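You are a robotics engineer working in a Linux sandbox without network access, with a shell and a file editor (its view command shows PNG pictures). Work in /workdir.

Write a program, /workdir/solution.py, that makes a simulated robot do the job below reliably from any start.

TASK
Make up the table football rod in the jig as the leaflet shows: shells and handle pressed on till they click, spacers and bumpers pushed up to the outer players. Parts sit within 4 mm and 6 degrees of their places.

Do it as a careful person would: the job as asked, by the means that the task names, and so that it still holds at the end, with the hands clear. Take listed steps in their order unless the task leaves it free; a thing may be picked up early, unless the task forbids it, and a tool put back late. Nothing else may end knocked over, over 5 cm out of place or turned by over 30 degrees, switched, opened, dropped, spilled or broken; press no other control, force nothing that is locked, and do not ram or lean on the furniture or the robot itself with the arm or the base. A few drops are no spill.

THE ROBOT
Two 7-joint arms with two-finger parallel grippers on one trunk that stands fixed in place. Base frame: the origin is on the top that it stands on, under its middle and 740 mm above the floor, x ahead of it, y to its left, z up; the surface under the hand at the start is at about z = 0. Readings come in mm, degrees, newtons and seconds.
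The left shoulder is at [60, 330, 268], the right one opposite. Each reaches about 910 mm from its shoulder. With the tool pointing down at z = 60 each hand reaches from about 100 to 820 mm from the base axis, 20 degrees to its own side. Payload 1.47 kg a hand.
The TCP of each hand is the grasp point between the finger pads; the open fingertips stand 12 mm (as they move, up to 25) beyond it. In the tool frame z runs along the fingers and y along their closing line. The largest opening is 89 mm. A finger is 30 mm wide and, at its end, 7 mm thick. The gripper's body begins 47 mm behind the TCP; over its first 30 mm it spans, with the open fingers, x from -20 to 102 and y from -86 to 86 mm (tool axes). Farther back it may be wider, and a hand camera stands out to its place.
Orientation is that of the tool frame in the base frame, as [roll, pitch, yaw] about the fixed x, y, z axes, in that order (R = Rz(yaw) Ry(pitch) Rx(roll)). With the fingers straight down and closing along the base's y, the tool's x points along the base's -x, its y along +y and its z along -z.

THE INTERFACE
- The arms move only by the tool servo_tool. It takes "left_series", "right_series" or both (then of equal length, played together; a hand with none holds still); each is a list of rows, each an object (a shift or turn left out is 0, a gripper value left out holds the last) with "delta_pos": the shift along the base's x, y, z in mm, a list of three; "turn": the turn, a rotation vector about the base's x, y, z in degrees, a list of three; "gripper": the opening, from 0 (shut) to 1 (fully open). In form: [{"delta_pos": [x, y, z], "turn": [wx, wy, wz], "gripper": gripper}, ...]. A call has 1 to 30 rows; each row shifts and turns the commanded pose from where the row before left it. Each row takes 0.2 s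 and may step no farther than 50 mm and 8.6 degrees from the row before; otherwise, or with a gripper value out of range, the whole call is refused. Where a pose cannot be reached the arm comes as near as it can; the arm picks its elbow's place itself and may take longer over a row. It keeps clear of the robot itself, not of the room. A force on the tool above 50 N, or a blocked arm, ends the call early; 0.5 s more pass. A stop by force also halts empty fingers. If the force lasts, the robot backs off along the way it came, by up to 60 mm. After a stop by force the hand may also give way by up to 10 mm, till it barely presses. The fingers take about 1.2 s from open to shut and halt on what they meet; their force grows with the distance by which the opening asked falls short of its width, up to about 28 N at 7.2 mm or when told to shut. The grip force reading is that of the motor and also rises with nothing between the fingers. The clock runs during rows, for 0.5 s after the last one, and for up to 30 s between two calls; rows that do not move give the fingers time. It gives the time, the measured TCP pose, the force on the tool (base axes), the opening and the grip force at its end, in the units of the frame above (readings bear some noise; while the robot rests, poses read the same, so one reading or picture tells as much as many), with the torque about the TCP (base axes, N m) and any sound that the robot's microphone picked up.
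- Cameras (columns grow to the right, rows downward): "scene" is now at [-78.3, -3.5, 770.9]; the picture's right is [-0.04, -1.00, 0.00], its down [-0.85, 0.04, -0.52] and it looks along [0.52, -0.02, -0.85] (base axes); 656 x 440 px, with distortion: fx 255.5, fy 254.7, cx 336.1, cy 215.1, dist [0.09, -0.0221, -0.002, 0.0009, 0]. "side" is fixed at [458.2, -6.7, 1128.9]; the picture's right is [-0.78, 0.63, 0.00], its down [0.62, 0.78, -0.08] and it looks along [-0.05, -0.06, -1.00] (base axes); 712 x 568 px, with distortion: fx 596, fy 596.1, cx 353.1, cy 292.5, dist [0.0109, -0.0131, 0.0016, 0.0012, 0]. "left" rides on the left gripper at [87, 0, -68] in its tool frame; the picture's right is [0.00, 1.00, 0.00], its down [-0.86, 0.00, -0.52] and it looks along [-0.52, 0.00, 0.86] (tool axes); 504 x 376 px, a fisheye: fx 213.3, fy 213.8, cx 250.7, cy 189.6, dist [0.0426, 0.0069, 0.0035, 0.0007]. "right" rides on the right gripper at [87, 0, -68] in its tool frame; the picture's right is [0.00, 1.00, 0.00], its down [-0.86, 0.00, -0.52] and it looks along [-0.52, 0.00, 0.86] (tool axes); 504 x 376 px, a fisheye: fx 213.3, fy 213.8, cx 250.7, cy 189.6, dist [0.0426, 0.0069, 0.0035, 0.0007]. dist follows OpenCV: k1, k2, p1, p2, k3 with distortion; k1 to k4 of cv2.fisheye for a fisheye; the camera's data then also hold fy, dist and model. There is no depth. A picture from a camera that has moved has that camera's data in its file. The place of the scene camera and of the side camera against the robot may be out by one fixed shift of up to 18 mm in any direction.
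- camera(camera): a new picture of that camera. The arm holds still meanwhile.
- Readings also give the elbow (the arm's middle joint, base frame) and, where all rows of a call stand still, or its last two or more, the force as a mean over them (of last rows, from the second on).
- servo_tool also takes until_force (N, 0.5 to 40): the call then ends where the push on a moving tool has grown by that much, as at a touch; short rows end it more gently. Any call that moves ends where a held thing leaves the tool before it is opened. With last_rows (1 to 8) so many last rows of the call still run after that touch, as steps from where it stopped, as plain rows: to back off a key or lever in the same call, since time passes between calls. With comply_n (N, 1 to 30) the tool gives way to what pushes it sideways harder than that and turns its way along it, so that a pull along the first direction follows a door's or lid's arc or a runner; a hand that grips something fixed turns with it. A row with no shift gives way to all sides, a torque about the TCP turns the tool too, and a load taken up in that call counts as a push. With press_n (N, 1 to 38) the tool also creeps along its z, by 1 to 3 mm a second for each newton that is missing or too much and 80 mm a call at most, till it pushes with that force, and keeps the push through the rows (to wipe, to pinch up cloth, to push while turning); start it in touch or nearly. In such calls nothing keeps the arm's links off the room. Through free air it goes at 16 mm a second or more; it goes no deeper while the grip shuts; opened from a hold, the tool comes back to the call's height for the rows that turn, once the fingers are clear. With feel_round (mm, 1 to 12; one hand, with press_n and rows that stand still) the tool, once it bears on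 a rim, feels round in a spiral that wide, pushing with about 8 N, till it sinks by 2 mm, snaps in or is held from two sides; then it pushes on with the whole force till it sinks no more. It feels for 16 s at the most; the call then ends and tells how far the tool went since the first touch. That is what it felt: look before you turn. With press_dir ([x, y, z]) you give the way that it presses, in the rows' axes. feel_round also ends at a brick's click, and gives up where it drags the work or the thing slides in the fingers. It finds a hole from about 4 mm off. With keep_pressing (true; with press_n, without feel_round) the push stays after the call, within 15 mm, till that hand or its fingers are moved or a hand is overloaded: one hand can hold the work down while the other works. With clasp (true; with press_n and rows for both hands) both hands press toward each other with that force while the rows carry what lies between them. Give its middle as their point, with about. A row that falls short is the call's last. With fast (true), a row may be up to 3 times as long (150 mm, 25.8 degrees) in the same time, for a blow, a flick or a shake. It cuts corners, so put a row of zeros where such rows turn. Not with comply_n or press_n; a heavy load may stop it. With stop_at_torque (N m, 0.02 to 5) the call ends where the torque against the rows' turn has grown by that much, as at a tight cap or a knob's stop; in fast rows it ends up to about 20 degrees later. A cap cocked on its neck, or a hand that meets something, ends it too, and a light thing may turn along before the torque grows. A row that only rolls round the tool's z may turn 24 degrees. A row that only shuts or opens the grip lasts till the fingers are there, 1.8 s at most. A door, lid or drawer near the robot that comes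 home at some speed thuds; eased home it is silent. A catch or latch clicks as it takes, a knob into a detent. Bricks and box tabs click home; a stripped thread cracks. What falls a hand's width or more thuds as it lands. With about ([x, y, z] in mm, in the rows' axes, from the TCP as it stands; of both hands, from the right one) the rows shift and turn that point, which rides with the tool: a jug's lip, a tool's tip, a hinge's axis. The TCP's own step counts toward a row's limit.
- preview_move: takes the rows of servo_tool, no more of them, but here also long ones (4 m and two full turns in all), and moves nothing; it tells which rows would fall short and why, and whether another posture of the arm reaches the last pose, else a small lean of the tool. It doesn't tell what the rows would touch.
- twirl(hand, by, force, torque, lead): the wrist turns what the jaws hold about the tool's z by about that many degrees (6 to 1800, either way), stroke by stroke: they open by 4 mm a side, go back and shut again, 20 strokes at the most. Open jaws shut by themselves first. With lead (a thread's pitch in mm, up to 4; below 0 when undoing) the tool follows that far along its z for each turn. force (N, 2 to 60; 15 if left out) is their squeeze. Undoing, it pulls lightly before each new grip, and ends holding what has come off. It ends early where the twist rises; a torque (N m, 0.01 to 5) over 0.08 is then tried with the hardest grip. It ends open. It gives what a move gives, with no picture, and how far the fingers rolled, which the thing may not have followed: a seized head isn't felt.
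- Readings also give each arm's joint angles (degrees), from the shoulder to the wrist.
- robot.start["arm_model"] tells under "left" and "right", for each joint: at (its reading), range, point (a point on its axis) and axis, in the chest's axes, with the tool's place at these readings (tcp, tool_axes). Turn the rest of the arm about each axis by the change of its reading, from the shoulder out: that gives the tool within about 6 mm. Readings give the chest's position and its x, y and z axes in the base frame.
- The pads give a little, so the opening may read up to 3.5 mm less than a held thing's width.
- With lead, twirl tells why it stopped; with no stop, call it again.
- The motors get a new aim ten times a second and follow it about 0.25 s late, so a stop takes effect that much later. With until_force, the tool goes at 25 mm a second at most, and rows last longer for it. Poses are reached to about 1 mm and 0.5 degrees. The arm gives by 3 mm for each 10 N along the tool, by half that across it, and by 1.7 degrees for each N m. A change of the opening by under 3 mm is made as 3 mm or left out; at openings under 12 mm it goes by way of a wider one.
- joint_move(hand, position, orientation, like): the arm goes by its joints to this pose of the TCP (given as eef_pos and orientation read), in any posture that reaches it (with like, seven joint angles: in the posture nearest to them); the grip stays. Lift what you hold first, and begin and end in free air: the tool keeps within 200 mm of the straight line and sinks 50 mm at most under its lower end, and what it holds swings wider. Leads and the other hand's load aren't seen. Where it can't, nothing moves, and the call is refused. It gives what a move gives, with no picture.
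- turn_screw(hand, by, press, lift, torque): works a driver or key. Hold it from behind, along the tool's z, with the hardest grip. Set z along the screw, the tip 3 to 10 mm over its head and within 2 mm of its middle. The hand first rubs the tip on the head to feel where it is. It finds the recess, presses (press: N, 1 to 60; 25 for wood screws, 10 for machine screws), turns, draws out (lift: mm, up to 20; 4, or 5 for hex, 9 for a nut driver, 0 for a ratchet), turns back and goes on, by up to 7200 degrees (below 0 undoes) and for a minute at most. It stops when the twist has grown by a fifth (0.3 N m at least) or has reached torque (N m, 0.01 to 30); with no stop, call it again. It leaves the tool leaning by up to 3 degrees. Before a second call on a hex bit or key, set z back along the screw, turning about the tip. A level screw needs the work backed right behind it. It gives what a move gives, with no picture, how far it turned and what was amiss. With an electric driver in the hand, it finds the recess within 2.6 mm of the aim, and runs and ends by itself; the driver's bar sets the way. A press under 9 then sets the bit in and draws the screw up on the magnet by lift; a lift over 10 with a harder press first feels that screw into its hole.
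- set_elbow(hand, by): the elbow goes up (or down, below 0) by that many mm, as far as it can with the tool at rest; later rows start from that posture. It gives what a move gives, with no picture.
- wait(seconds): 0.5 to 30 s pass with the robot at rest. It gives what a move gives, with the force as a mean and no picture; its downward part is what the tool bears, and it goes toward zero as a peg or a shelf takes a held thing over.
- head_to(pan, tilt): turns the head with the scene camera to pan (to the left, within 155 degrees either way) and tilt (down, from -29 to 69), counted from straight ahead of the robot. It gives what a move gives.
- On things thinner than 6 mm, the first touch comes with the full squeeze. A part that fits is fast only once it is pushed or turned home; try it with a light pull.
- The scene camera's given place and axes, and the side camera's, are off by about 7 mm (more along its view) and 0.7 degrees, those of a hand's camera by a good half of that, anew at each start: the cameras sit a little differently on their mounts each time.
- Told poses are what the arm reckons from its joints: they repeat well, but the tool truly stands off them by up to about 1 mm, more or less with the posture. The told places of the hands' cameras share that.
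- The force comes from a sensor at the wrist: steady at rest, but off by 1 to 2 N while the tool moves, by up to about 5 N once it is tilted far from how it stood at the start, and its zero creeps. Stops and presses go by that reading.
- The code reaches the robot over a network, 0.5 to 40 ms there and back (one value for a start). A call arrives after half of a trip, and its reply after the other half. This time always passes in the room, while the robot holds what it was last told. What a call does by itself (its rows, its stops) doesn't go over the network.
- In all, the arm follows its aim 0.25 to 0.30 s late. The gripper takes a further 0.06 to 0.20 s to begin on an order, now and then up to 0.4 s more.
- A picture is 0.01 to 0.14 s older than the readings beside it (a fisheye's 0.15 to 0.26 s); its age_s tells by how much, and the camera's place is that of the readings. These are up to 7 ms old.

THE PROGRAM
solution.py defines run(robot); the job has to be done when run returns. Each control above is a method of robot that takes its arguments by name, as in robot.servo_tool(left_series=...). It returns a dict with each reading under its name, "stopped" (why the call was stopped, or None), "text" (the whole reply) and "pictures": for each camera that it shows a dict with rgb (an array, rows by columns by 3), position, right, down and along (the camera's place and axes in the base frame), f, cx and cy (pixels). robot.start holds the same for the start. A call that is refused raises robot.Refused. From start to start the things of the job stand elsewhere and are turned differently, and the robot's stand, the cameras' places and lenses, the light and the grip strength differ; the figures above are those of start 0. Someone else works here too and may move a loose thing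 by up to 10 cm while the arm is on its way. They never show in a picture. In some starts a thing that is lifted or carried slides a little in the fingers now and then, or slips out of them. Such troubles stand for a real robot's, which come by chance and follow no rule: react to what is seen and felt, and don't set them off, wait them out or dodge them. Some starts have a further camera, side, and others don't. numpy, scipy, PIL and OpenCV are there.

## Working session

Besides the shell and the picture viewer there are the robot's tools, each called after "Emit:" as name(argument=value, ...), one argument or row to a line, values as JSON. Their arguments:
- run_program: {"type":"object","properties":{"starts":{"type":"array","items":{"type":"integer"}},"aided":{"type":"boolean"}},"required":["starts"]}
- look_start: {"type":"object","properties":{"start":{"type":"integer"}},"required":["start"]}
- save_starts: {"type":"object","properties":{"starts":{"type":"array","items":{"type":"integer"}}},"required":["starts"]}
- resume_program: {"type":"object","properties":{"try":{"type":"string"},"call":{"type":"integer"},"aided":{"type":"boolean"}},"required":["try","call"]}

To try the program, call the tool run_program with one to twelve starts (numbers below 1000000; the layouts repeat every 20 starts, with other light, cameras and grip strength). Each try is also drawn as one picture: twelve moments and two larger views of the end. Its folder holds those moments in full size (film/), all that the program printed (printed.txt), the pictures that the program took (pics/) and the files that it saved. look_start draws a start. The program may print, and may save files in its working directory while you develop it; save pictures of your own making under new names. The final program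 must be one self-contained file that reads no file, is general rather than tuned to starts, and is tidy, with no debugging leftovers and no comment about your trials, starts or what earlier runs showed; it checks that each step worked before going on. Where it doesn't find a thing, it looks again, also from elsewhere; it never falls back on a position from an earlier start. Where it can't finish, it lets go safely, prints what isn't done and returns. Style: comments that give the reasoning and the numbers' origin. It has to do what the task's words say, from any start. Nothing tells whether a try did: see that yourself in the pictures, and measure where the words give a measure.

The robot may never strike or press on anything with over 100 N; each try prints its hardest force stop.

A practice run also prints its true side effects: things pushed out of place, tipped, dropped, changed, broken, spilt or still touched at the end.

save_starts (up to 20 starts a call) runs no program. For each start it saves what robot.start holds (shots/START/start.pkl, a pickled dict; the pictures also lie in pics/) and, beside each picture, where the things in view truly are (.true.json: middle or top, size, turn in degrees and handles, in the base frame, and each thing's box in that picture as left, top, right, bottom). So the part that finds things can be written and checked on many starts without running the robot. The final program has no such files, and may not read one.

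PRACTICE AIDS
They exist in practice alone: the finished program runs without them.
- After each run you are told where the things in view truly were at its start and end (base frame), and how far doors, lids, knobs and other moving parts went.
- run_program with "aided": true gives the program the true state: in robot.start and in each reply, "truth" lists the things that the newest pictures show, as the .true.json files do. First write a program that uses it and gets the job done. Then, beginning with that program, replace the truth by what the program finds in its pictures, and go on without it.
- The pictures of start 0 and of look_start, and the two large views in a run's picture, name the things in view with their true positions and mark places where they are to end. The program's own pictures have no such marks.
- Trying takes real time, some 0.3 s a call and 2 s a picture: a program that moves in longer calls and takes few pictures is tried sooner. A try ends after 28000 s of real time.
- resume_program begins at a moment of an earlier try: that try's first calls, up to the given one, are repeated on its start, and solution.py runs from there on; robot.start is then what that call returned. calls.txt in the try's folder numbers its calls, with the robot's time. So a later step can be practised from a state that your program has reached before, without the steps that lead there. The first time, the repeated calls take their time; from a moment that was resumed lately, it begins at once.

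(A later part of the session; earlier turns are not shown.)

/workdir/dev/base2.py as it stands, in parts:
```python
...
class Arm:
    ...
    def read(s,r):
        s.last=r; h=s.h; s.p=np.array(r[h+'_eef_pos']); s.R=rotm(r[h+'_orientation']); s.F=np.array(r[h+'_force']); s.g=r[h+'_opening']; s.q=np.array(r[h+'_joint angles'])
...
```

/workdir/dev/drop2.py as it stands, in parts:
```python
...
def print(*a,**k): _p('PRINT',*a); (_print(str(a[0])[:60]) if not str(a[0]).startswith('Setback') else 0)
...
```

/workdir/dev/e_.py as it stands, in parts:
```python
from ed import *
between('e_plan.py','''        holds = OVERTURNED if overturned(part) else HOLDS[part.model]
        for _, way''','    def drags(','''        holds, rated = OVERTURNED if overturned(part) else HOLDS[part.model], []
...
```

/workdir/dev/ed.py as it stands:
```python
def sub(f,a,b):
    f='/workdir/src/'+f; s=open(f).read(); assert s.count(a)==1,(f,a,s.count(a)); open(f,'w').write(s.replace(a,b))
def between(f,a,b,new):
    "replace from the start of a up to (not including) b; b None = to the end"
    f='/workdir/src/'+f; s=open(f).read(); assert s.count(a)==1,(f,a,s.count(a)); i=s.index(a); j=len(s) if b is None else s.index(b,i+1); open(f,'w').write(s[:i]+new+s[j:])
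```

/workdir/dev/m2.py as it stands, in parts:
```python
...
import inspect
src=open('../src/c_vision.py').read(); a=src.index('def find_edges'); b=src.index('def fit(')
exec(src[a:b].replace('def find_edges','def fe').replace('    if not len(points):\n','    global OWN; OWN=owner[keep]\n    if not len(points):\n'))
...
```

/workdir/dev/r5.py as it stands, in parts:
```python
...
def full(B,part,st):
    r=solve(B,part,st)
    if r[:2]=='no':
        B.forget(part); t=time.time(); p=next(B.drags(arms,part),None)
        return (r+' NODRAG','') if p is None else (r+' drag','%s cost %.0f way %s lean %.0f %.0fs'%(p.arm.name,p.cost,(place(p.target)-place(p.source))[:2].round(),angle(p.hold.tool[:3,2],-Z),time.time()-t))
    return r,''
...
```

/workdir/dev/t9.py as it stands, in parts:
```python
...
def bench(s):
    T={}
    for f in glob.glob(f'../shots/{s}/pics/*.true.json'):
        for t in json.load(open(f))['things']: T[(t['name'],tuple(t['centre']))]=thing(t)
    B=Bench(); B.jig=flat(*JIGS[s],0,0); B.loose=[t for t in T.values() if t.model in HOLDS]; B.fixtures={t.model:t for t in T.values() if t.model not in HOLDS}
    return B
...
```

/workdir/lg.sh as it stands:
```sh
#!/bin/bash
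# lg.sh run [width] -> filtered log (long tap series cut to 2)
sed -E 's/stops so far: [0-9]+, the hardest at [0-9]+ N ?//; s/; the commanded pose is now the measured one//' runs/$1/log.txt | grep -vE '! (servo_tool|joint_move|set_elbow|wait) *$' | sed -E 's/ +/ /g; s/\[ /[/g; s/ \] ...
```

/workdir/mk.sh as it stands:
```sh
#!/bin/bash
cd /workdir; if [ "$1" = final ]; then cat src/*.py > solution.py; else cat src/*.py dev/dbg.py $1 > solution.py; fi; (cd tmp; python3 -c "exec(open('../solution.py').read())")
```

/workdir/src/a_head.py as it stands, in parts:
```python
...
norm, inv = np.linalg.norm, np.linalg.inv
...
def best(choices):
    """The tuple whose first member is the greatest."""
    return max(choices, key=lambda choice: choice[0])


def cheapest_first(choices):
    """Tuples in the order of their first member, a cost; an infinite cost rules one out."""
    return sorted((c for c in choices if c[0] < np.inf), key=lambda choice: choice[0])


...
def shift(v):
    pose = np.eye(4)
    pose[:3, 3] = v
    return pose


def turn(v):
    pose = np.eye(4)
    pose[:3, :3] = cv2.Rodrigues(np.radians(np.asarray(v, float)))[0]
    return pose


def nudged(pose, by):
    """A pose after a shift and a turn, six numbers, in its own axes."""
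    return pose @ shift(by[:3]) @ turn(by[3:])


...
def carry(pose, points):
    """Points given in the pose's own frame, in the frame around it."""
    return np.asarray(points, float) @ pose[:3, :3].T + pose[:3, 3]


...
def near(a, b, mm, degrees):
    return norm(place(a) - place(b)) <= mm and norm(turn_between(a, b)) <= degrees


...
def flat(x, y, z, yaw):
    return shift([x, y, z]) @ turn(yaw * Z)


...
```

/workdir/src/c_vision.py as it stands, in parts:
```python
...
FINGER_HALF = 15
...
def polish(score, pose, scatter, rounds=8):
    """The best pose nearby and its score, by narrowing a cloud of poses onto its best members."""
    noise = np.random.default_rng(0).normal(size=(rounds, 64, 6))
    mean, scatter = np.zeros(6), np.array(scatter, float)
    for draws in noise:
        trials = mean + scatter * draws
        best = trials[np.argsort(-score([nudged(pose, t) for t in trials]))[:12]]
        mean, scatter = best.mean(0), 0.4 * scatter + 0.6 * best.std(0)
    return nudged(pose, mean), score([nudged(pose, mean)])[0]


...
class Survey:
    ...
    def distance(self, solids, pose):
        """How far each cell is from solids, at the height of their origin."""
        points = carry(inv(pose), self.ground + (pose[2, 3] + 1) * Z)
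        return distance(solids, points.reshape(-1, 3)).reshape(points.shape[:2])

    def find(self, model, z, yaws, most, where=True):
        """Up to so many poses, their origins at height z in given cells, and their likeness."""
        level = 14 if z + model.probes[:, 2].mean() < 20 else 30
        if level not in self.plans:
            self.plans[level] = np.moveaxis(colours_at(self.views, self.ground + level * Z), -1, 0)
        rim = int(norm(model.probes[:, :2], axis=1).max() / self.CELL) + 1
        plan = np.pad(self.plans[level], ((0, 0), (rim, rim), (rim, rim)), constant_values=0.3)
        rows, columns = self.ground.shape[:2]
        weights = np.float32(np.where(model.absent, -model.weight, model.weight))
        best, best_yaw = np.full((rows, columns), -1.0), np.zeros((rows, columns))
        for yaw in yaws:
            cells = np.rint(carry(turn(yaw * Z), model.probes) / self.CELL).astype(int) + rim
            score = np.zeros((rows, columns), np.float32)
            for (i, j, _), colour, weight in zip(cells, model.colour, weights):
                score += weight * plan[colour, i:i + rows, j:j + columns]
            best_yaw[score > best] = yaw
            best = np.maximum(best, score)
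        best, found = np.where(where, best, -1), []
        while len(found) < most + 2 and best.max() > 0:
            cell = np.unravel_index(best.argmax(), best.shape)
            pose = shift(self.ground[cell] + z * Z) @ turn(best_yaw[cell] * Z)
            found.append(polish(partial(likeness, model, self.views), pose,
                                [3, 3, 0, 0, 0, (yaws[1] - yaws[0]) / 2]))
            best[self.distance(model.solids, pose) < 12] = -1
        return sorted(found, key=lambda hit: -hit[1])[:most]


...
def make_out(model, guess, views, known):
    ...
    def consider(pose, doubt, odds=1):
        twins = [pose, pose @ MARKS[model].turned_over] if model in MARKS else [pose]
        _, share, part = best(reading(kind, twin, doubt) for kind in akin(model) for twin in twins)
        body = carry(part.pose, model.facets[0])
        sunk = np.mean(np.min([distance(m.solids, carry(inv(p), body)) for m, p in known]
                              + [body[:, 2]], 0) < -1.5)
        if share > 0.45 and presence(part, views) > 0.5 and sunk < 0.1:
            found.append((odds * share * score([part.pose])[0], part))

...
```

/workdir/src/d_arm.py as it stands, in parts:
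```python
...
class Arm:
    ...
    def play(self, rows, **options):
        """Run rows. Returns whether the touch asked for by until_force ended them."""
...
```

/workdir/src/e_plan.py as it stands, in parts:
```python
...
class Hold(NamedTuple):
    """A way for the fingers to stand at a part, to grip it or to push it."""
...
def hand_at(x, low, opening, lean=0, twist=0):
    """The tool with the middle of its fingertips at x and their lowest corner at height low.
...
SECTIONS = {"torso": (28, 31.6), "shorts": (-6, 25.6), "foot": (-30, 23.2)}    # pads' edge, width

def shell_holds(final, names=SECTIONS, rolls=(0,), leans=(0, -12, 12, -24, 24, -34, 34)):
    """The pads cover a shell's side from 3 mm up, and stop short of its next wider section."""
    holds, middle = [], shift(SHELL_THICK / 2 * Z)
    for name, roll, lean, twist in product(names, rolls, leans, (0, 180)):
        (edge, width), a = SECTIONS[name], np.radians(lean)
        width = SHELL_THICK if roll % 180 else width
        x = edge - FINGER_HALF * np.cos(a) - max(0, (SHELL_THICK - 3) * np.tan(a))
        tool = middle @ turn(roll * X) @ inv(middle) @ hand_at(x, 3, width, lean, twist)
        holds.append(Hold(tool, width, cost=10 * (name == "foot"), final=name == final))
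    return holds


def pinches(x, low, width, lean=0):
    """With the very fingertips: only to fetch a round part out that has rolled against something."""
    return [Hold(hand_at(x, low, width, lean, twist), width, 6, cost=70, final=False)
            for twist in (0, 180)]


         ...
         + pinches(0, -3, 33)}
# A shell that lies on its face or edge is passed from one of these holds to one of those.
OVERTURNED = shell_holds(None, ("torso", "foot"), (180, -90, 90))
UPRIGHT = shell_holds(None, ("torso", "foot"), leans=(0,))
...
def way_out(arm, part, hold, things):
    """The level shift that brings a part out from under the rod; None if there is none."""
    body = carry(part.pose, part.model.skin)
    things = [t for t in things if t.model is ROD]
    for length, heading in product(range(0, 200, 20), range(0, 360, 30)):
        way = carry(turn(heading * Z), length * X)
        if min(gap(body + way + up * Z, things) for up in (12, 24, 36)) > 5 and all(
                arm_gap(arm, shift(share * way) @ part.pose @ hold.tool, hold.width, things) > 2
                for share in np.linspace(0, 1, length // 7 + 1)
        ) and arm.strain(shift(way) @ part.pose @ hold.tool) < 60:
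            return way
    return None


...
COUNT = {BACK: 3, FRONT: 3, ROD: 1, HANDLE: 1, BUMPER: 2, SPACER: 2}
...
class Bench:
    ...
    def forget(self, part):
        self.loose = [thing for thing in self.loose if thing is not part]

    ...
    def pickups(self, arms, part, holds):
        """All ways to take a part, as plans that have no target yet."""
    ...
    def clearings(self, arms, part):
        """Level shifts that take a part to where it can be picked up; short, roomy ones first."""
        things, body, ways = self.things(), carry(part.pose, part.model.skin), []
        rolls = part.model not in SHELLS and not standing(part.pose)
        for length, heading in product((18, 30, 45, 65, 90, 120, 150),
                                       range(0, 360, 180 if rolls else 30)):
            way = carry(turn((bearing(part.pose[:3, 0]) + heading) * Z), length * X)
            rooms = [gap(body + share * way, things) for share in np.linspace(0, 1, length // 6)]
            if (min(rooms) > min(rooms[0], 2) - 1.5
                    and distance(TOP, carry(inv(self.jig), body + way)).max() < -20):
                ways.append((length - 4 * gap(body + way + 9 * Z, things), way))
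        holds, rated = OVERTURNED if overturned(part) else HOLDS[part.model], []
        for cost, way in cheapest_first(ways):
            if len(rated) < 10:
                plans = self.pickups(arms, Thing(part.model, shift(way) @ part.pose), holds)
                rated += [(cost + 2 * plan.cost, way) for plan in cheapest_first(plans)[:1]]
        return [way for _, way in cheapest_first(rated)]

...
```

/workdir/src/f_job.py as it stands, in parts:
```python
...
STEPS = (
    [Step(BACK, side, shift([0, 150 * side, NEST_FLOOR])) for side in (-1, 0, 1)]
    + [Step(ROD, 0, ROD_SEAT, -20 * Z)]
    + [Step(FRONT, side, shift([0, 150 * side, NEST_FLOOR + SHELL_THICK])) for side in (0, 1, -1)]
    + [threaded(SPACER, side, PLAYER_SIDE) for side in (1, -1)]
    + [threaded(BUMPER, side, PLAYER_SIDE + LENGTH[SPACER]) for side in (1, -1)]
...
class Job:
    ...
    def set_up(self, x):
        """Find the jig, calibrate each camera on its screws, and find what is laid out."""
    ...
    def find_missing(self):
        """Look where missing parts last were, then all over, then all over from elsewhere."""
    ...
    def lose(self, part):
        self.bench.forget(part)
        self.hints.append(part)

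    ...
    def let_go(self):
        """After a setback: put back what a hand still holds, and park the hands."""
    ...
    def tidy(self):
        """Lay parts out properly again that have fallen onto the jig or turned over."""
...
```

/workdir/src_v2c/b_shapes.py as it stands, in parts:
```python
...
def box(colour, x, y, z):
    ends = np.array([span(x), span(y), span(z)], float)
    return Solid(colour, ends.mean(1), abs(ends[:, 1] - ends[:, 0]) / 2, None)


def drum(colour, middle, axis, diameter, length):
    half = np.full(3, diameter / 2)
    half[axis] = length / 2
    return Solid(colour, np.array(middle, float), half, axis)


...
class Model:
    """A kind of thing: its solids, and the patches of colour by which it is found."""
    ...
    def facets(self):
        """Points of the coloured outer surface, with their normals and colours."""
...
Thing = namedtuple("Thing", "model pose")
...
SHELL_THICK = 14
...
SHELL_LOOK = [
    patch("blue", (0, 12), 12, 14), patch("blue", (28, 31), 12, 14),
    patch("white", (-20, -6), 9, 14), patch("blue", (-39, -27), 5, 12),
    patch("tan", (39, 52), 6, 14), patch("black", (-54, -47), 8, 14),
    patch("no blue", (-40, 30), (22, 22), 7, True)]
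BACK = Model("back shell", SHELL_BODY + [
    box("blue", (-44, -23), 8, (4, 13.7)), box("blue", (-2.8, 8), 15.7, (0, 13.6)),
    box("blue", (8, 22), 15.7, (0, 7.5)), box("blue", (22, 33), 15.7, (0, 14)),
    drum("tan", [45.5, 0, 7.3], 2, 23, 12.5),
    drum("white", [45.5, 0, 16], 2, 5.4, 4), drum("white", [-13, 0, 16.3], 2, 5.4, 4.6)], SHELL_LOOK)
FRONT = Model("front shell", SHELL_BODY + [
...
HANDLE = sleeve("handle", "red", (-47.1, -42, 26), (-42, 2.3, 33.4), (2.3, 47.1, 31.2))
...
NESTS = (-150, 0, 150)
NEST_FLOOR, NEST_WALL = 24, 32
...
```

```bash
cd /workdir; ./mk.sh; grep -c DROP runs/032*/log.txt | cut -d: -f2 | xargs; ./lg.sh 032_start69 140 | grep -vE "fit (locate|see_load)" | awk '/DROP front/{f=1} f' | head -24; echo; ./lg.sh 032_start72 140 | grep -vE "fit (inspect|see_load)" | awk '/DROP/{n++} n>=1' | grep -E "DROP|STUDY|PRINT|TAKE|locate" | tail -50 | head -12
```

```text
2 4 3 2 0 3 2 4 2 3 3 4
c289 DROP front row 0
c293 truth (np.float64(20.908610666421627), array([239., -140., 46]), -90.0, 1) hand [218.1 -140.6 96.5]
c293 PRINT Setback: dropped on purpose.
c305 STUDY front [63, 64, 65] [238.8 -140.9 38] -> fr [238.6 -139.5 38.3] up [0 0 1] err [-0.6 0.5 -0.5] -0.1 tilt 1
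c310 TAKE right front cost 18 w 25.6 [238.6 -139.5 38.3] tw -0/2 -> [358.2 -378.9 0] tw 0/0
c318 feel take r [-40 0 0] -> True went [-1 0.2 1.1] at [216.6 -140 69.4] F [0 0.3 -0.2] g 26.0
c318 PRINT Setback: the front is caught under the rod.
c322 feel set_down r [0 0 -30] -> True went [-0.3 -0.1 -25.1] at [217.1 -140.3 67.6] F [-0.7 0.1 0.7] g 26.0
c335 STUDY front [67, 68, 69] [239.4 -140 39.3] -> fr [238.6 -139.7 38.4] up [0 0 1] err [-0.6 0.4 -0.4] 0.2 tilt 1
c339 TAKE right front cost 19 w 25.6 [238.6 -139.7 38.4] tw -180/2 -> [358.2 68.9 0] tw 135/0
c348 feel take r [-40 0 0] -> True went [-0.5 0.7 0.4] at [218 -139.5 68.4] F [-0.5 0.4 -0.2] g 26.0
c348 PRINT Setback: the front is caught under the rod.
c353 feel set_down r [0 0 -30] -> True went [0.5 0.2 -25.1] at [219 -140 66.3] F [-0.6 0.1 0.9] g 26.0
c367 STUDY front [71, 72, 73] [240.3 -140.2 39.1] -> fr [239.6 -139.6 38.5] up [0 0 1] err [-0.6 0.5 -0.3] 0.3 tilt 1
c370 TAKE left front cost 23 w 25.6 [239.6 -139.6 38.5] tw 0/2 -> [358.2 68.9 0] tw -45/0
c378 feel take l [-40 0 0] -> True went [-1.3 -0.1 -0.3] at [216.6 -139.6 67.4] F [1 -0.7 -0.3] g 26.0
c378 PRINT Setback: the front is caught under the rod.
c382 feel set_down l [0 0 -30] -> True went [0.1 -0.1 -24.9] at [217.7 -139.6 66.3] F [-0.1 -0.3 0.8] g 26.0
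c398 STUDY front [75, 76, 77] [239.8 -139.5 38.7] -> fr [239.7 -139.5 38.8] up [0 0 1] err [-0.6 0.4 0] 0.2 tilt 1
c401 TAKE left front cost 25 w 25.6 [239.7 -139.5 38.8] tw -180/2 -> [358.2 68.9 0] tw -90/0
c409 feel take l [-40 0 0] -> True went [-1.9 0 0] at [215.2 -140.3 68] F [0.8 -0.9 -0.1] g 26.0
c409 PRINT Setback: the front is caught under the rod.
c413 feel set_down l [0 0 -30] -> True went [-0.2 -0.6 -24.9] at [216.3 -140.9 66.3] F [-0.2 -0.6 1] g 26.0
c427 STUDY front [79, 80, 81] [238.9 -139.7 39] -> fr [239.9 -140.5 39.4] up [0 0 1] err [-0.3 0.5 0.6] 0.1 tilt 1

c115 PRINT Setback: dropped on purpose.
c128 STUDY back [30, 31, 32] [240.2 9.7 38] -> ba [239.5 10.6 23.9] up [0 0 1] err [-0.6 0.8 -0.6] -0.3 tilt 0
c131 TAKE left back cost 20 w 31.6 [239.5 10.6 23.9] tw -0/1 -> [324.5 310 0] tw 0/0
c134 fit locate back [33] [2.1 -0.2 0.1 0.1 0.1 0.3] share 0.84 pres 0.71 err [-0.5 0.8 -0.5] -0.2 tilt 0
c134 fit locate back [33] [0 1.9 0.1 0.1 0.1 -1] share 0.84 pres 0.71 err [-0.5 0.8 -0.6] -0.2 tilt 0
c154 TAKE left back cost 19 w 31.6 [324.5 310 0] tw 0/0 -> [239.3 10.3 24] tw -0/0
c158 fit locate back [36] [1.6 -0.1 0.1 0 0.2 0.1] share 0.88 pres 0.75 err [-0.1 -0.8 -0.4] 0.4 tilt 0
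c158 fit locate back [36] [-0.1 1.7 0.1 0 0.2 -0.7] share 0.89 pres 0.76 err [-0.1 -0.8 -0.4] 0.4 tilt 0
c187 TAKE left back cost 65 w 31.6 [186.5 362.7 0] tw -41/24 -> [239.5 160.3 24] tw -0/24
c191 fit locate back [40] [0.1 -1.4 -0.2 0 -0.1 1.3] share 0.71 pres 0.62 err [-0.4 -0.3 -0.7] 0.1 tilt 0
c191 fit locate back [40] [-1.3 -1.2 -0.2 0 -0.1 3.5] share 0.71 pres 0.62 err [-0.4 -0.3 -0.7] 0.1 tilt 0
c195 DROP back row 5
```

```bash
cd /workdir/dev; python3 - <<'EOF'
from ed import *
sub('e_plan.py','for up in (12, 24, 36)) > 5','for up in (20, 32)) > 5')
EOF
cd ..; ./lg.sh 032_start72 140 | grep -vE "fit (inspect|see_load)" | awk '/c195/{n++} n>=1' | head -14
```

```text
c195 DROP back row 5
c199 truth (np.float64(73.40367838194487), array([287., 296., 9]), -21.0, 161) hand [290.9 222.7 110.5]
c199 PRINT Setback: dropped on purpose.
c210 STUDY back [41, 42, 43] [272.2 226.9 38] -> ba [284.2 297 17.9] up [0 -0.3 -0.9] err [0 0 -0.2] -0.2 tilt 161
c210 PRINT Setback: no hand could fetch a back from where it lay.
c220 STUDY back [44, 45, 46] [284.2 297 17.9] -> ba [283.5 297.4 17.8] up [0 -0.4 -0.9] err [-0.1 0.1 0] 0.0 tilt 161
c220 PRINT Setback: no hand could fetch a back from where it lay.
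c230 STUDY back [47, 48, 49] [283.5 297.4 17.8] -> ba [283.4 297.7 17.5] up [0 -0.4 -0.9] err [-0.3 0.4 -0.4] 0.1 tilt 161
c230 PRINT Setback: no hand could fetch a back from where it lay.
c240 STUDY back [50, 51, 52] [283.4 297.7 17.5] -> ba [283.6 297.4 17.5] up [0 -0.4 -0.9] err [0 0.1 -0.2] -0.1 tilt 161
c240 PRINT Setback: no hand could fetch a back from where it lay.
c251 STUDY back [53, 54, 55] [283.6 297.4 17.5] -> ba [283.5 297.6 17.6] up [0 -0.4 -0.9] err [-0.3 0.3 -0.2] 0.0 tilt 161
c251 PRINT Setback: no hand could fetch a back from where it lay.
c262 STUDY back [56, 57, 58] [283.5 297.6 17.6] -> ba [283.5 297.1 17.6] up [0 -0.4 -0.9] err [-0.2 -0.2 -0.2] -0.0 tilt 161
```

```bash
cd /workdir/dev; python3 - <<'EOF'
from ed import *
between('e_plan.py','def shell_holds(','def pinches(','''def shell_holds(final, names=SECTIONS, rolls=(0,), leans=(0, -12, 12, -24, 24, -34, 34)):
    """The pads cover a shell's side from 3 mm up, and stop short of its next wider section.

    They reach deeper on one that lies aslant, where they only meet two of its edges.
    """
    holds, middle = [], shift(SHELL_THICK / 2 * Z)
    for name, roll, lean, twist in product(names, rolls, leans, (0, 180)):
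        (edge, width), a = SECTIONS[name], np.radians(lean)
        width = abs(turn(roll * X)[1, 1:3]) @ [width, SHELL_THICK]
        x = edge - FINGER_HALF * np.cos(a) - max(0, (SHELL_THICK - 3) * np.tan(a))
        hand = hand_at(x, -1 if roll % 90 else 3, width, lean, twist)
        holds.append(Hold(middle @ turn(roll * X) @ inv(middle) @ hand, width, final=name == final,
                          cost=10 * (name == "foot") + 25 * (roll % 90 > 0)))
    return holds


''')
sub('e_plan.py','''# A shell that lies on its face or edge is passed from one of these holds to one of those.
OVERTURNED = shell_holds(None, ("torso", "foot"), (180, -90, 90))''','''# A shell that lies on its face or edge is passed from one of these holds to one of those. On its
# pins, a back shell tips by 20 degrees to one side.
OVERTURNED = shell_holds(None, ("torso", "foot"), (180, -160, 160, -90, 90))''')
between('e_plan.py','''        for cost, way in cheapest_first(ways):
            if len(rated)''','''        return [way for _, way in''','''        for cost, way in cheapest_first(ways)[:20]:
            plans = self.pickups(arms, Thing(part.model, shift(way) @ part.pose), holds)
            rated.append((cost + 2 * min([150] + [plan.cost for plan in plans]), way))
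''')
EOF
cat > t10.py <<'EOF'
from r5 import *
for yaw in (69,0,140,-100):
  for roll in (-158,160):
    B=bench(12); B.forget([t for t in B.loose if t.model is BACK and t.pose[0,3]<200][0]); part=Thing(BACK,flat(283.5,297.4,17.7,yaw)@turn(roll*X)); B.loose.append(part)
    P=cheapest_first(B.pickups(arms,part,OVERTURNED)); print(full(B,part,STEPS[0]),len(P),P[0].cost,P[0].hold.width)
EOF
python3 t10.py
cat > flipx.py <<'EOF'

# ---- practice only: turn the flipped shell over, and stop
def _work(self):
    self.let_go(); self.set_up(400); self.hints.clear(); COUNT[HANDLE]=0; COUNT[BACK]=1
    self.bench.loose=[t for t in self.bench.loose if t.model is not BACK]; self.hints.append(Thing(BACK,flat(284,297,10,0)))
    for _ in range(4):
        try: self.let_go(); self.find_missing(); self.tidy(); self.lose(self.bench.loose[-1]); self.find_missing(); return
        except Trouble as t: print(t)
Job.work=_work
EOF
cd ..; ./mk.sh dev/flipx.py
```

```text
('over', '') 32 35.56844324102348 34.48256882339407
('over', '') 33 35.668672154290086 34.48256882339407
('over', '') 21 35.42856378959804 34.48256882339407
('over', '') 19 33.42867837978823 34.48256882339407
('over', '') 39 43.94878650079642 34.48256882339407
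('over', '') 34 43.227901063087394 34.48256882339407
('over', '') 34 43.73787813418806 34.48256882339407
('over', '') 35 39.62406995802454 34.48256882339407
```

Emit:
resume_program(
  try="032_start72",
  call=199,
  aided=true,
)

```text
start 72: the program ran to its end; ended at 559 s after 119 calls; force stops 0; side effects: none; picture: runs/033_start72/film.png
truly, at the start (base frame, mm): player back shell middle [462.0, 406.0, 10.0], turned 145.0 degrees; player back shell middle [185.0, 361.0, 10.0], turned -129.0 degrees; player back shell middle [461.0, 258.0, 10.0], turned 62.0 degrees; steel rod middle [363.0, -15.0, 30.0], turned 2.0 degrees; nylon spacer middle [466.0, 160.0, 22.0], turned 89.0 degrees; rubber bumper middle [465.0, 105.0, 25.0], turned 89.0 degrees; nylon spacer middle [459.0, -115.0, 22.0], turned 89.0 degrees; rubber bumper middle [458.0, -170.0, 25.0], turned 89.0 degrees; player front shell middle [445.0, -309.0, 7.0], turned 79.0 degrees; player front shell middle [249.0, -426.0, 7.0], turned 100.0 degrees; player front shell middle [310.0, -285.0, 7.0], turned -60.0 degrees; rod handle middle [462.0, -7.0, 27.0], turned -91.0 degrees; rod rest middle [364.0, -12.0, 16.0], turned -88.0 degrees; grooved batten middle [462.0, -5.0, 6.0], turned -91.0 degrees; leaflet middle [611.0, -29.0, 133.0], turned -93.0 degrees
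truly, at the end (base frame, mm): player back shell middle [240.0, 11.0, 34.0], turned -90.0 degrees; player back shell middle [291.0, 274.0, 10.0], turned 0.0 degrees; player back shell middle [241.0, -140.0, 34.0], turned -90.0 degrees; steel rod middle [363.0, -15.0, 30.0], turned 2.0 degrees; nylon spacer middle [466.0, 160.0, 22.0], turned 89.0 degrees; rubber bumper middle [465.0, 105.0, 25.0], turned 89.0 degrees; nylon spacer middle [459.0, -115.0, 22.0], turned 89.0 degrees; rubber bumper middle [458.0, -170.0, 25.0], turned 89.0 degrees; player front shell middle [445.0, -309.0, 7.0], turned 79.0 degrees; player front shell middle [249.0, -426.0, 7.0], turned 100.0 degrees; player front shell middle [310.0, -285.0, 7.0], turned -60.0 degrees; rod handle middle [462.0, -7.0, 27.0], turned -91.0 degrees
Not done, or not made sure of: the right back shell, the middle back s
```

```bash
cd /workdir; ./mk.sh; ./lg.sh 033_start72 140 | tail -n +2; for s in 60 61 62 63 68 70 75 77 79; do echo "== $s"; ./lg.sh 032_start$s 120 | grep -E "^c[0-9]+ (truth|PRINT|DRAG|STUDY.*None)" | grep -vE "on purpose|CRASH" | sed -E 's/\(np.float64\([0-9.]+\), array//; s/hand.*\]$//; s/PRINT Setback://'; done
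```

```text
c77 STUDY back [22, 23, 24] [284 297 10] -> ba [284.3 297.7 17.9] up [0 -0.4 -0.9] err [0.9 0.3 0.2] 0.2 tilt 161
c79 TAKE right back cost 47 w 34.48256882339407 [284.3 297.7 17.9] tw 69/4
c82 fit locate back [25] [1.8 0.1 1.3 -0.1 1.5 0.3] share 0.93 pres 0.82 err [0.3 -1 -1.9] -0.1 tilt 161
c82 fit locate back [25] [1.1 0.8 1.9 -0.1 1.4 -0.3] share 0.93 pres 0.81 err [0.3 -0.9 -1.9] -0.1 tilt 161
c91 fit see_load back [26] [0.2 -0.4 -0.4 -0.3 0.2 -0.6] share 0.68 pres 0.74 err [1.2 1.6 -0.4] 3.4 tilt 95
c96 feel turn_over l [-0.2 -25 0.2] -> False went [-0.2 -25.2 -0] at [335.1 28.7 310.1] F [-1.2 0.9 2] g 37.6
c105 feel set_down l [0 0 -30] -> True went [-0.3 0.3 -21] at [290.6 230.9 32] F [-0.1 0.2 0.2] g 24.3
c116 STUDY back [27, 28, 29] [290.9 275.6 0] -> ba [290.7 273.8 -0.1] up [0 0 1] err [-0.6 -0.3 -0.6] -0.3 tilt 0
c119 PRINT Not done, or not made sure of: the right back, the middle back shell, the left back shell, the rod, the middle front shell, the l
c119 END real 275 cpu 25
== 60
c126 truth ([228., 111., 22]), -8.0, 14) 
c137 STUDY back [30, 31, 32] [239.6 28.2 38] -> None err [11.6 -82.7 25.5] -36.8 tilt 14
c224 truth ([241., 60., 34]), -90.0, 0) 
== 61
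c89  stopped in row 8 (left hand): the held thing left the tool.
c139  stopped in row 5 (right hand): the held thing left the tool.
c171 truth ([157., 57., 39]), -93.0, 17) 
c181 STUDY back [40, 41, 42] [182 -59.1 38] -> None err [25 -116.1 8.5] 6.8 tilt 17
c266 truth ([251., 168., 10]), -151.0, 0) 
c336  a front does not lie where it did.
c496 truth ([245., -282., 32]), -90.0, 28) 
c538 truth ([243., -281., 32]), -112.0, 29) 
== 62
c92 truth ([190., -191., 34]), -90.0, 0) 
c133 truth ([295., 17., 37]), -111.0, 17) 
c359 truth ([301., -178., 7]), 13.0, 180) 
== 63
c140 truth ([265., 229., 10]), -114.0, 0) 
c177 truth ([240., 160., 34]), -90.0, 0) 
== 68
c112 truth ([243., -177., 22]), -82.0, 0) 
c211 truth ([241., 180., 10]), -6.0, 0) 
c245  stopped in row 9 (left hand): the held thing left the tool.
c340  stopped in row 3 (right hand): the held thing left the tool.
c480 truth ([244., -289., 32]), -68.0, 29) 
== 70
c120 truth ([190., -90., 38]), -88.0, 16) 
c171 truth ([211., -29., 22]), -127.0, 0) 
c297  the jaws shut to 0.0 mm, not on the front.
c421 truth ([189., -238., 49]), -93.0, 12) 
c465 truth ([189., -240., 46]), -89.0, 1) 
== 75
c97 truth ([141., -190., 38]), -92.0, 16) 
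c195 truth ([374., -143., 10]), 169.0, 0) 
c419 truth ([234., -260., 7]), -84.0, 0) 
== 77
c119 truth ([240., 210., 34]), -90.0, 0) 
c163 truth ([240., 60., 34]), -90.0, 0) 
c174  no hand could fetch a back from where it lay.
c187  no hand could fetch a back from where it lay.
c382 truth ([295., 1., 32]), -89.0, 28) 
== 79
c81  a back does not lie where it did.
c109 truth ([240., -140., 34]), -89.0, 0) 
c177 truth ([333., 152., 10]), -163.0, 0) 
c191 DRAG? left back [331.9 152.8 0] cost 13 at [333 150 13.6] way [6.8 29.2 0] tw -90/5
c199  no hand could fetch a back from where it lay.
c404 truth ([366., -355., 7]), -30.0, 0) 
c432 truth ([311., -241., 16]), 50.0, 90) 
```

```bash
cd /workdir; ./lg.sh 032_start77 150 | awk '/^c163/{f=1} f' | head -12; grep -h -A3 "PRINT.*left the tool" runs/02[1279]*/log.txt runs/03[12]*/log.txt | grep STUDY | sed -E 's/ +/ /g; s/^.*STUDY //; s/\[[0-9, ]*\] //; s/err.*//' | cut -c1-110
```

```text
c163 truth (np.float64(23.345235059857504), array([240., 60., 34]), -90.0, 0) hand [223 76 110.5]
c163 PRINT Setback: dropped on purpose.
c174 STUDY back [37, 38, 39] [210.6 69.8 38] -> ba [240.4 61.1 25.1] up [0 0 1] err [0.3 0.7 0.6] 0.3 tilt 0
c174 PRINT Setback: no hand could fetch a back from where it lay.
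c187 STUDY back [40, 41, 42] [240.4 61.1 25.1] -> ba [240.4 60.7 25] up [0 0 1] err [0.2 0.4 0.5] 0.2 tilt 0
c187 PRINT Setback: no hand could fetch a back from where it lay.
c198 STUDY back [43, 44, 45] [240.4 60.7 25] -> ba [191.8 -43.2 1.3] up [0 0 1] err [1.5 0 0.8] 0.2 tilt 0
c204 fit inspect back [46, 47] [0.5 0.1 0.7 0 -1.3 0.3] share 0.73 pres 0.75 err [0.3 0.3 0.2] 0.3 tilt 0
c207 TAKE right back cost 20 w 31.6 [191.8 -43.2 0] tw 37/0 -> [239.9 210.1 24] tw 0/0
c211 fit locate back [48] [1.9 -0.1 0.1 0 0.1 0.7] share 0.93 pres 0.76 err [-0.2 0.1 -0.4] -0.5 tilt 0
c211 fit locate back [48] [-0.2 0.8 0.1 0 0.1 0.9] share 0.93 pres 0.76 err [-0.2 0.1 -0.4] -0.5 tilt 0
c219 fit see_load back [49] [0.9 0.4 1.2 -0.2 -0.5 0.3] share 0.82 pres 0.57 err [-0.3 0.2 1.5] 0.4 tilt 0
back shell [497.7 339.3 34.3] -> [496.7 339.2 13.7] up [-0. -0.1 -1. ] 
front shell [ 392.2 -551.6 35.8] -> [ 393.2 -552.5 0. ] up [0. 0. 1.] 
front shell [ 490.8 -448.1 25.6] -> fr [ 492.2 -444.8 0.3] up [0. 0. 1.] 
front shell [ 424.7 -558.4 35.5] -> fr [ 425.3 -563. 0.2] up [ 0. -0. 1.] 
front shell [ 304.1 -264.5 38. ] -> fr [ 319.2 -308.5 -0.4] up [0. 0. 1.] 
front shell [ 559.9 -392.1 35.3] -> fr [ 558.6 -392.3 -0.1] up [ 0. -0. 1.] 
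front shell [ 391.9 -526.4 34.6] -> fr [ 395.5 -522.2 -0.2] up [0. 0. 1.] 
front shell [ 391. -551. 24.9] -> fr [ 388.7 -549.7 -0.1] up [0. 0. 1.] 
front shell [ 392. -585.1 35.3] -> fr [ 393.2 -585.6 0. ] up [0. 0.1 1. ] 
back shell [150.7 582.7 35.3] -> ba [154.1 581.7 -0.4] up [-0. 0. 1.] 
back shell [167.6 533.3 38. ] -> None 
back shell [134.7 627.2 0. ] -> ba [136. 625.3 18.4] up [-0. 0. -1.] 
spacer [405.9 27.7 38. ] -> None 
spacer [429.8 417.4 12.5] -> sp [430.5 419.8 12.8] up [-0. 0. 1.] 
back shell [208.8 386.7 34.5] -> ba [210. 390.5 -0.1] up [0. 0. 1.] 
front shell [ 277.3 -399.7 38. ] -> fr [ 294.3 -453.8 0.2] up [0. 0. 1.] 
back shell [ 240.6 -137.4 38. ] -> ba [287.2 -93.5 12. ] up [ 0. -0.1 1. ] 
back shell [287.2 -93.5 12. ] -> ba [286.9 -93.5 12.2] up [ 0. -0. 1.] 
back shell [244.3 131.6 38. ] -> ba [229. 135.4 0.2] up [0. 0. 1.] 
front shell [ 238.7 -290.5 38. ] -> fr [ 238.6 -291.5 40.9] up [0.1 0. 1. ] 
back shell [202. 263.3 34.8] -> ba [203.1 266.6 -0.1] up [0. 0. 1.] 
back shell [304.3 251.8 35.3] -> ba [309.2 253. 15.5] up [ 0. 1. -0.] 
back shell [393.1 70. 38. ] -> ba [422. 152. -0.3] up [ 0. -0. 1.] 
back shell [145. 121.5 38. ] -> ba [126.3 161.8 -1.1] up [0. 0.1 1. ] 
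back shell [210.6 112.5 38. ] -> ba [239.2 119.8 18.5] up [-0. -0.2 -1. ] 
front shell [ 425.2 -550.8 24.5] -> fr [ 422.4 -546.8 -0.5] up [0. 0. 1.] 
```

```bash
cd /workdir/dev; python3 - <<'EOF'
from ed import *
sub('c_vision.py','''        body = carry(part.pose, model.facets[0])
        sunk = np.mean(np.min([distance(m.solids, carry(inv(p), body)) for m, p in known]
                              + [body[:, 2]], 0) < -1.5)
''','''        # No part can reach into the top or into a known thing, nor be the same as one.
        core = carry(part.pose, model.facets[0] - 2 * model.facets[1])
        sunk = np.mean(np.min([distance(m.solids, carry(inv(p), core)) for m, p in known]
                              + [core[:, 2]], 0) < 0)
''')
EOF
cat s1.py | head -30
```

```text
# replay the studies of runs against the truth:  s1.py 'glob' [all]
from lib import *
from ds import KEY,CEN
MM={m.name:m for m in (BACK,FRONT,ROD,SPACER,BUMPER,HANDLE,STAND,JIG,WALLS,LEAFLET,BATTEN,REST)}
def studies(pat):
    for r in sorted(glob.glob('../runs/'+pat)):
        if not os.path.exists(r+'/studies.pkl'): continue
        for name,guess,vs,known in pickle.load(open(r+'/studies.pkl','rb')):
            yield r[8:],MM[name],guess,vs,[Thing(MM[n],p) for n,p in known]
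def views(r,vs): return [loadv(f'../runs/{r}/v_{n:03d}.pkl') for n in vs]
def judge(m,p,guess,V):
    c=carry(guess if p is None else p,CEN.get(m,[0,0,0])); T=[x for v in V for x in v.d['truth'] if KEY[m] in x['name']]
    if not T: return p is None,'no truth'
    x=min(T,key=lambda x:norm(x['centre']-c)); t='true %s t%d'%(np.array(x['centre']),x['tilt'])
    if p is None: return False,'NONE, %.0f from guess '%norm((x['centre']-c)[:2])+t
    tilt=angle(p[:3,2],Z) if m in SHELLS else angle(p[:3,0],Z); dt=abs(tilt-x['tilt'])
    if m not in SHELLS: dt=min(dt,abs(180-tilt-x['tilt']))
    return norm(c-x['centre'])<2.5 and dt<7,'err %s dtilt %.0f '%((c-x['centre']).round(1),dt)+t
if __name__=='__main__':
    n=g=0
    for r,m,guess,vs,known in studies(sys.argv[1]):
        V=views(r,vs); t=time.time(); o=make_out(m,guess,V,known); ok,s=judge(*(o or (m,None)),guess,V); n+=1; g+=ok
        if not ok or len(sys.argv)>2: print(r,m.name,vs[0],s)
    print(g,'of',n,'good; %.1f s each'%(time.time()-t))
```

```bash
cd /workdir/dev; (OMP_NUM_THREADS=1 timeout 560 python3 s1.py '032_start6[0-8]' > /tmp/o1 2>&1 &  OMP_NUM_THREADS=1 timeout 560 python3 s1.py '032_start7[0579]' > /tmp/o2 2>&1; wait); cat /tmp/o1 /tmp/o2
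```

```text
032_start60 back shell 30 NONE, 84 from guess true [228. 111.  22.] t14
032_start61 back shell 40 NONE, 119 from guess true [157.  57.  39.] t17
25 of 27 good; 2.9 s each
032_start77 back shell 37 NONE, 31 from guess true [240.  60.  34.] t0
22 of 23 good; 3.1 s each
```

```bash
cd /workdir; awk 'length>100{print FILENAME":"FNR": "$0}' src/*.py | sed 's/src\///' ; python3 -m pyflakes --version 2>&1 | head -1
```

```text
b_shapes.py:144: SHELL_BODY = [box("black", (-56.2, -44), 11.7, (0, 13.7)), box("white", (-23, -2.8), 12.9, (0, 13.6))]
b_shapes.py:154:     drum("white", [45.5, 0, 16], 2, 5.4, 4), drum("white", [-13, 0, 16.3], 2, 5.4, 4.6)], SHELL_LOOK)
b_shapes.py:212:     box(None, (end * x, end * 66), (n + a, n + b), (12, NEST_WALL)) for n in NESTS for end in (-1, 1)
b_shapes.py:241: WALLS = Model("walls", [box(None, (522, 700), 850, (0, 900)), box(None, 700, (-850, -672), (0, 900))])
c_vision.py:404:     doubt = np.array([4, 4, 5, 0.5, 0.5, 0.5, 20, 20, 0, 5])    # the mount's; the jig's x, y, z, yaw
d_arm.py:96:             if stopped or short or (norm(self.force) < 5 and not near(self.aim, self.pose, 1.5, 0.8)):
d_arm.py:137:                 self.play([{}] * 10, press_n=force, press_dir=direction.tolist(), keep_pressing=True)
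e_plan.py:51:     """With the very fingertips: only to fetch a round part out that has rolled against something."""
e_plan.py:228:         top = (survey.distance(TOP, self.jig) < -10) & (survey.distance(STAND.solids, np.eye(4)) > 0)
e_plan.py:231:             for pose, score in survey.find(model, 0, heading + np.arange(-30, 31, 2), 1, top & ~taken):
e_plan.py:262:             abs(carry(inv(self.fixtures[BATTEN].pose), place(pose)))[:2] < [7, BATTEN.half[1]]).all()
e_plan.py:288:         around = [tool_pose([*at[:2], TRAVEL_HEIGHT + up], twist) @ shift(-back * X) @ turn(pitch * Y)
e_plan.py:312:                 rooms += [gap(carry(pose @ load.pose, load.model.skin), things) for pose in poses[:-1]]
e_plan.py:314:             routes.append((10 * sum(max(0, 20 - r) ** 2 for r in rooms) + awkward + abs(bow), poses))
e_plan.py:331:         for plan in self.pickups(arms, part, [h for h in HOLDS[part.model] if h.final or not final]):
e_plan.py:336:                     (max(stance_cost(arm, shift(-back) @ pose, hold, things) for back in stages), pose)
e_plan.py:350:         plans = [Plan(max(stance_cost(arm, shift(-back) @ pose, hold, things) for back in (0 * X, run_in))
e_plan.py:386:                 cost = max(stance_cost(plan.arm, shift(share * way) @ plan.source, plan.hold, things)
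e_plan.py:393:         """A pose in the air at which the other hand can take a shell over, and its hold; or None."""
e_plan.py:403:                 effort = sum(40 * arm.strain(tool) + abs(arm.posture(tool).roll) for arm, tool in hands)
e_plan.py:410:         table = [[self.plans(arms, part, [self.jig @ step.seat], self.jig[:3, :3] @ step.run_in, True)
e_plan.py:412:         costs = [[min([3 * DETOUR if steps[0].model in SLEEVES else DETOUR] + [p.cost for p in plans])
e_plan.py:418:         """Free places for a round part like the one it was laid out in, nearest to its seat first."""
f_job.py:329:         plan = self.feasible(plan for plan in plans if self.bench.meeting(plan, self.other(plan.arm)))
f_job.py:385:             arm.move(shift((goal[2, 3] - run_in[2] - arm.aim[2, 3]) * Z) @ arm.aim, shift(-run_in) @ goal)
f_job.py:429:         return any(self.worth_regripping(part, plans) and self.move_aside(part, ahead.jig @ later.seat)
f_job.py:541:             # Until a player is closed round the rod, a setback may have shifted anything in the jig.
f_job.py:576:     print("Not done, or not made sure of: " + ", ".join(left) + "." if left else "The rod is made up.")
python3.13: No module named pyflakes
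```

```bash
cd /workdir; cp -r src src_v2d; cd dev; cat > e_.py <<'EOF'
from ed import *
b,c,d='b_shapes.py','c_vision.py','d_arm.py'
sub(b,'''SHELL_BODY = [box("black", (-56.2, -44), 11.7, (0, 13.7)), box("white", (-23, -2.8), 12.9, (0, 13.6))]''',
'''SHELL_BODY = [box("black", (-56.2, -44), 11.7, (0, 13.7)),
              box("white", (-23, -2.8), 12.9, (0, 13.6))]''')
sub(b,'''    drum("tan", [45.5, 0, 7.3], 2, 23, 12.5),
    drum("white", [45.5, 0, 16], 2, 5.4, 4), drum("white", [-13, 0, 16.3], 2, 5.4, 4.6)], SHELL_LOOK)''',
'''    drum("tan", [45.5, 0, 7.3], 2, 23, 12.5), drum("white", [45.5, 0, 16], 2, 5.4, 4),
    drum("white", [-13, 0, 16.3], 2, 5.4, 4.6)], SHELL_LOOK)''')
sub(b,'''    box(None, (end * x, end * 66), (n + a, n + b), (12, NEST_WALL)) for n in NESTS for end in (-1, 1)
''','''    box(None, (end * x, end * 66), (n + a, n + b), (12, NEST_WALL))
    for n, end in product(NESTS, (-1, 1))
''')
sub(b,'''WALLS = Model("walls", [box(None, (522, 700), 850, (0, 900)), box(None, 700, (-850, -672), (0, 900))])''',
'''WALLS = Model("walls", [box(None, (522, 700), 850, (0, 900)),
                        box(None, 700, (-850, -672), (0, 900))])''')
sub(c,'''    doubt = np.array([4, 4, 5, 0.5, 0.5, 0.5, 20, 20, 0, 5])    # the mount's; the jig's x, y, z, yaw
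''','''    # The mount may be off by as much as its specification says; then the jig's x, y, z and yaw.
    doubt = np.array([4, 4, 5, 0.5, 0.5, 0.5, 20, 20, 0, 5])
''')
sub(d,'''            if stopped or short or (norm(self.force) < 5 and not near(self.aim, self.pose, 1.5, 0.8)):
''','''            astray = norm(self.force) < 5 and not near(self.aim, self.pose, 1.5, 0.8)
            if stopped or short or astray:
''')
sub(d,'''                self.play([{}] * 10, press_n=force, press_dir=direction.tolist(), keep_pressing=True)
''','''                self.play([{}] * 10, press_n=force, press_dir=direction.tolist(),
                          keep_pressing=True)
''')
sub(c,'''        best = trials[np.argsort(-score([nudged(pose, t) for t in trials]))[:12]]
        mean, scatter = best.mean(0), 0.4 * scatter + 0.6 * best.std(0)
''','''        elite = trials[np.argsort(-score([nudged(pose, t) for t in trials]))[:12]]
        mean, scatter = elite.mean(0), 0.4 * scatter + 0.6 * elite.std(0)
''')
s=open('/workdir/src/'+c).read(); i=s.index('        best, best_yaw = np.full'); j=s.index('        return sorted(found, key')
s=s[:i]+s[i:j].replace('best_yaw','peak_yaw').replace('best','peak')+s[j:]; open('/workdir/src/'+c,'w').write(s)
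EOF
python3 e_.py; cd ..; ./mk.sh
```

```text
(no output)
```

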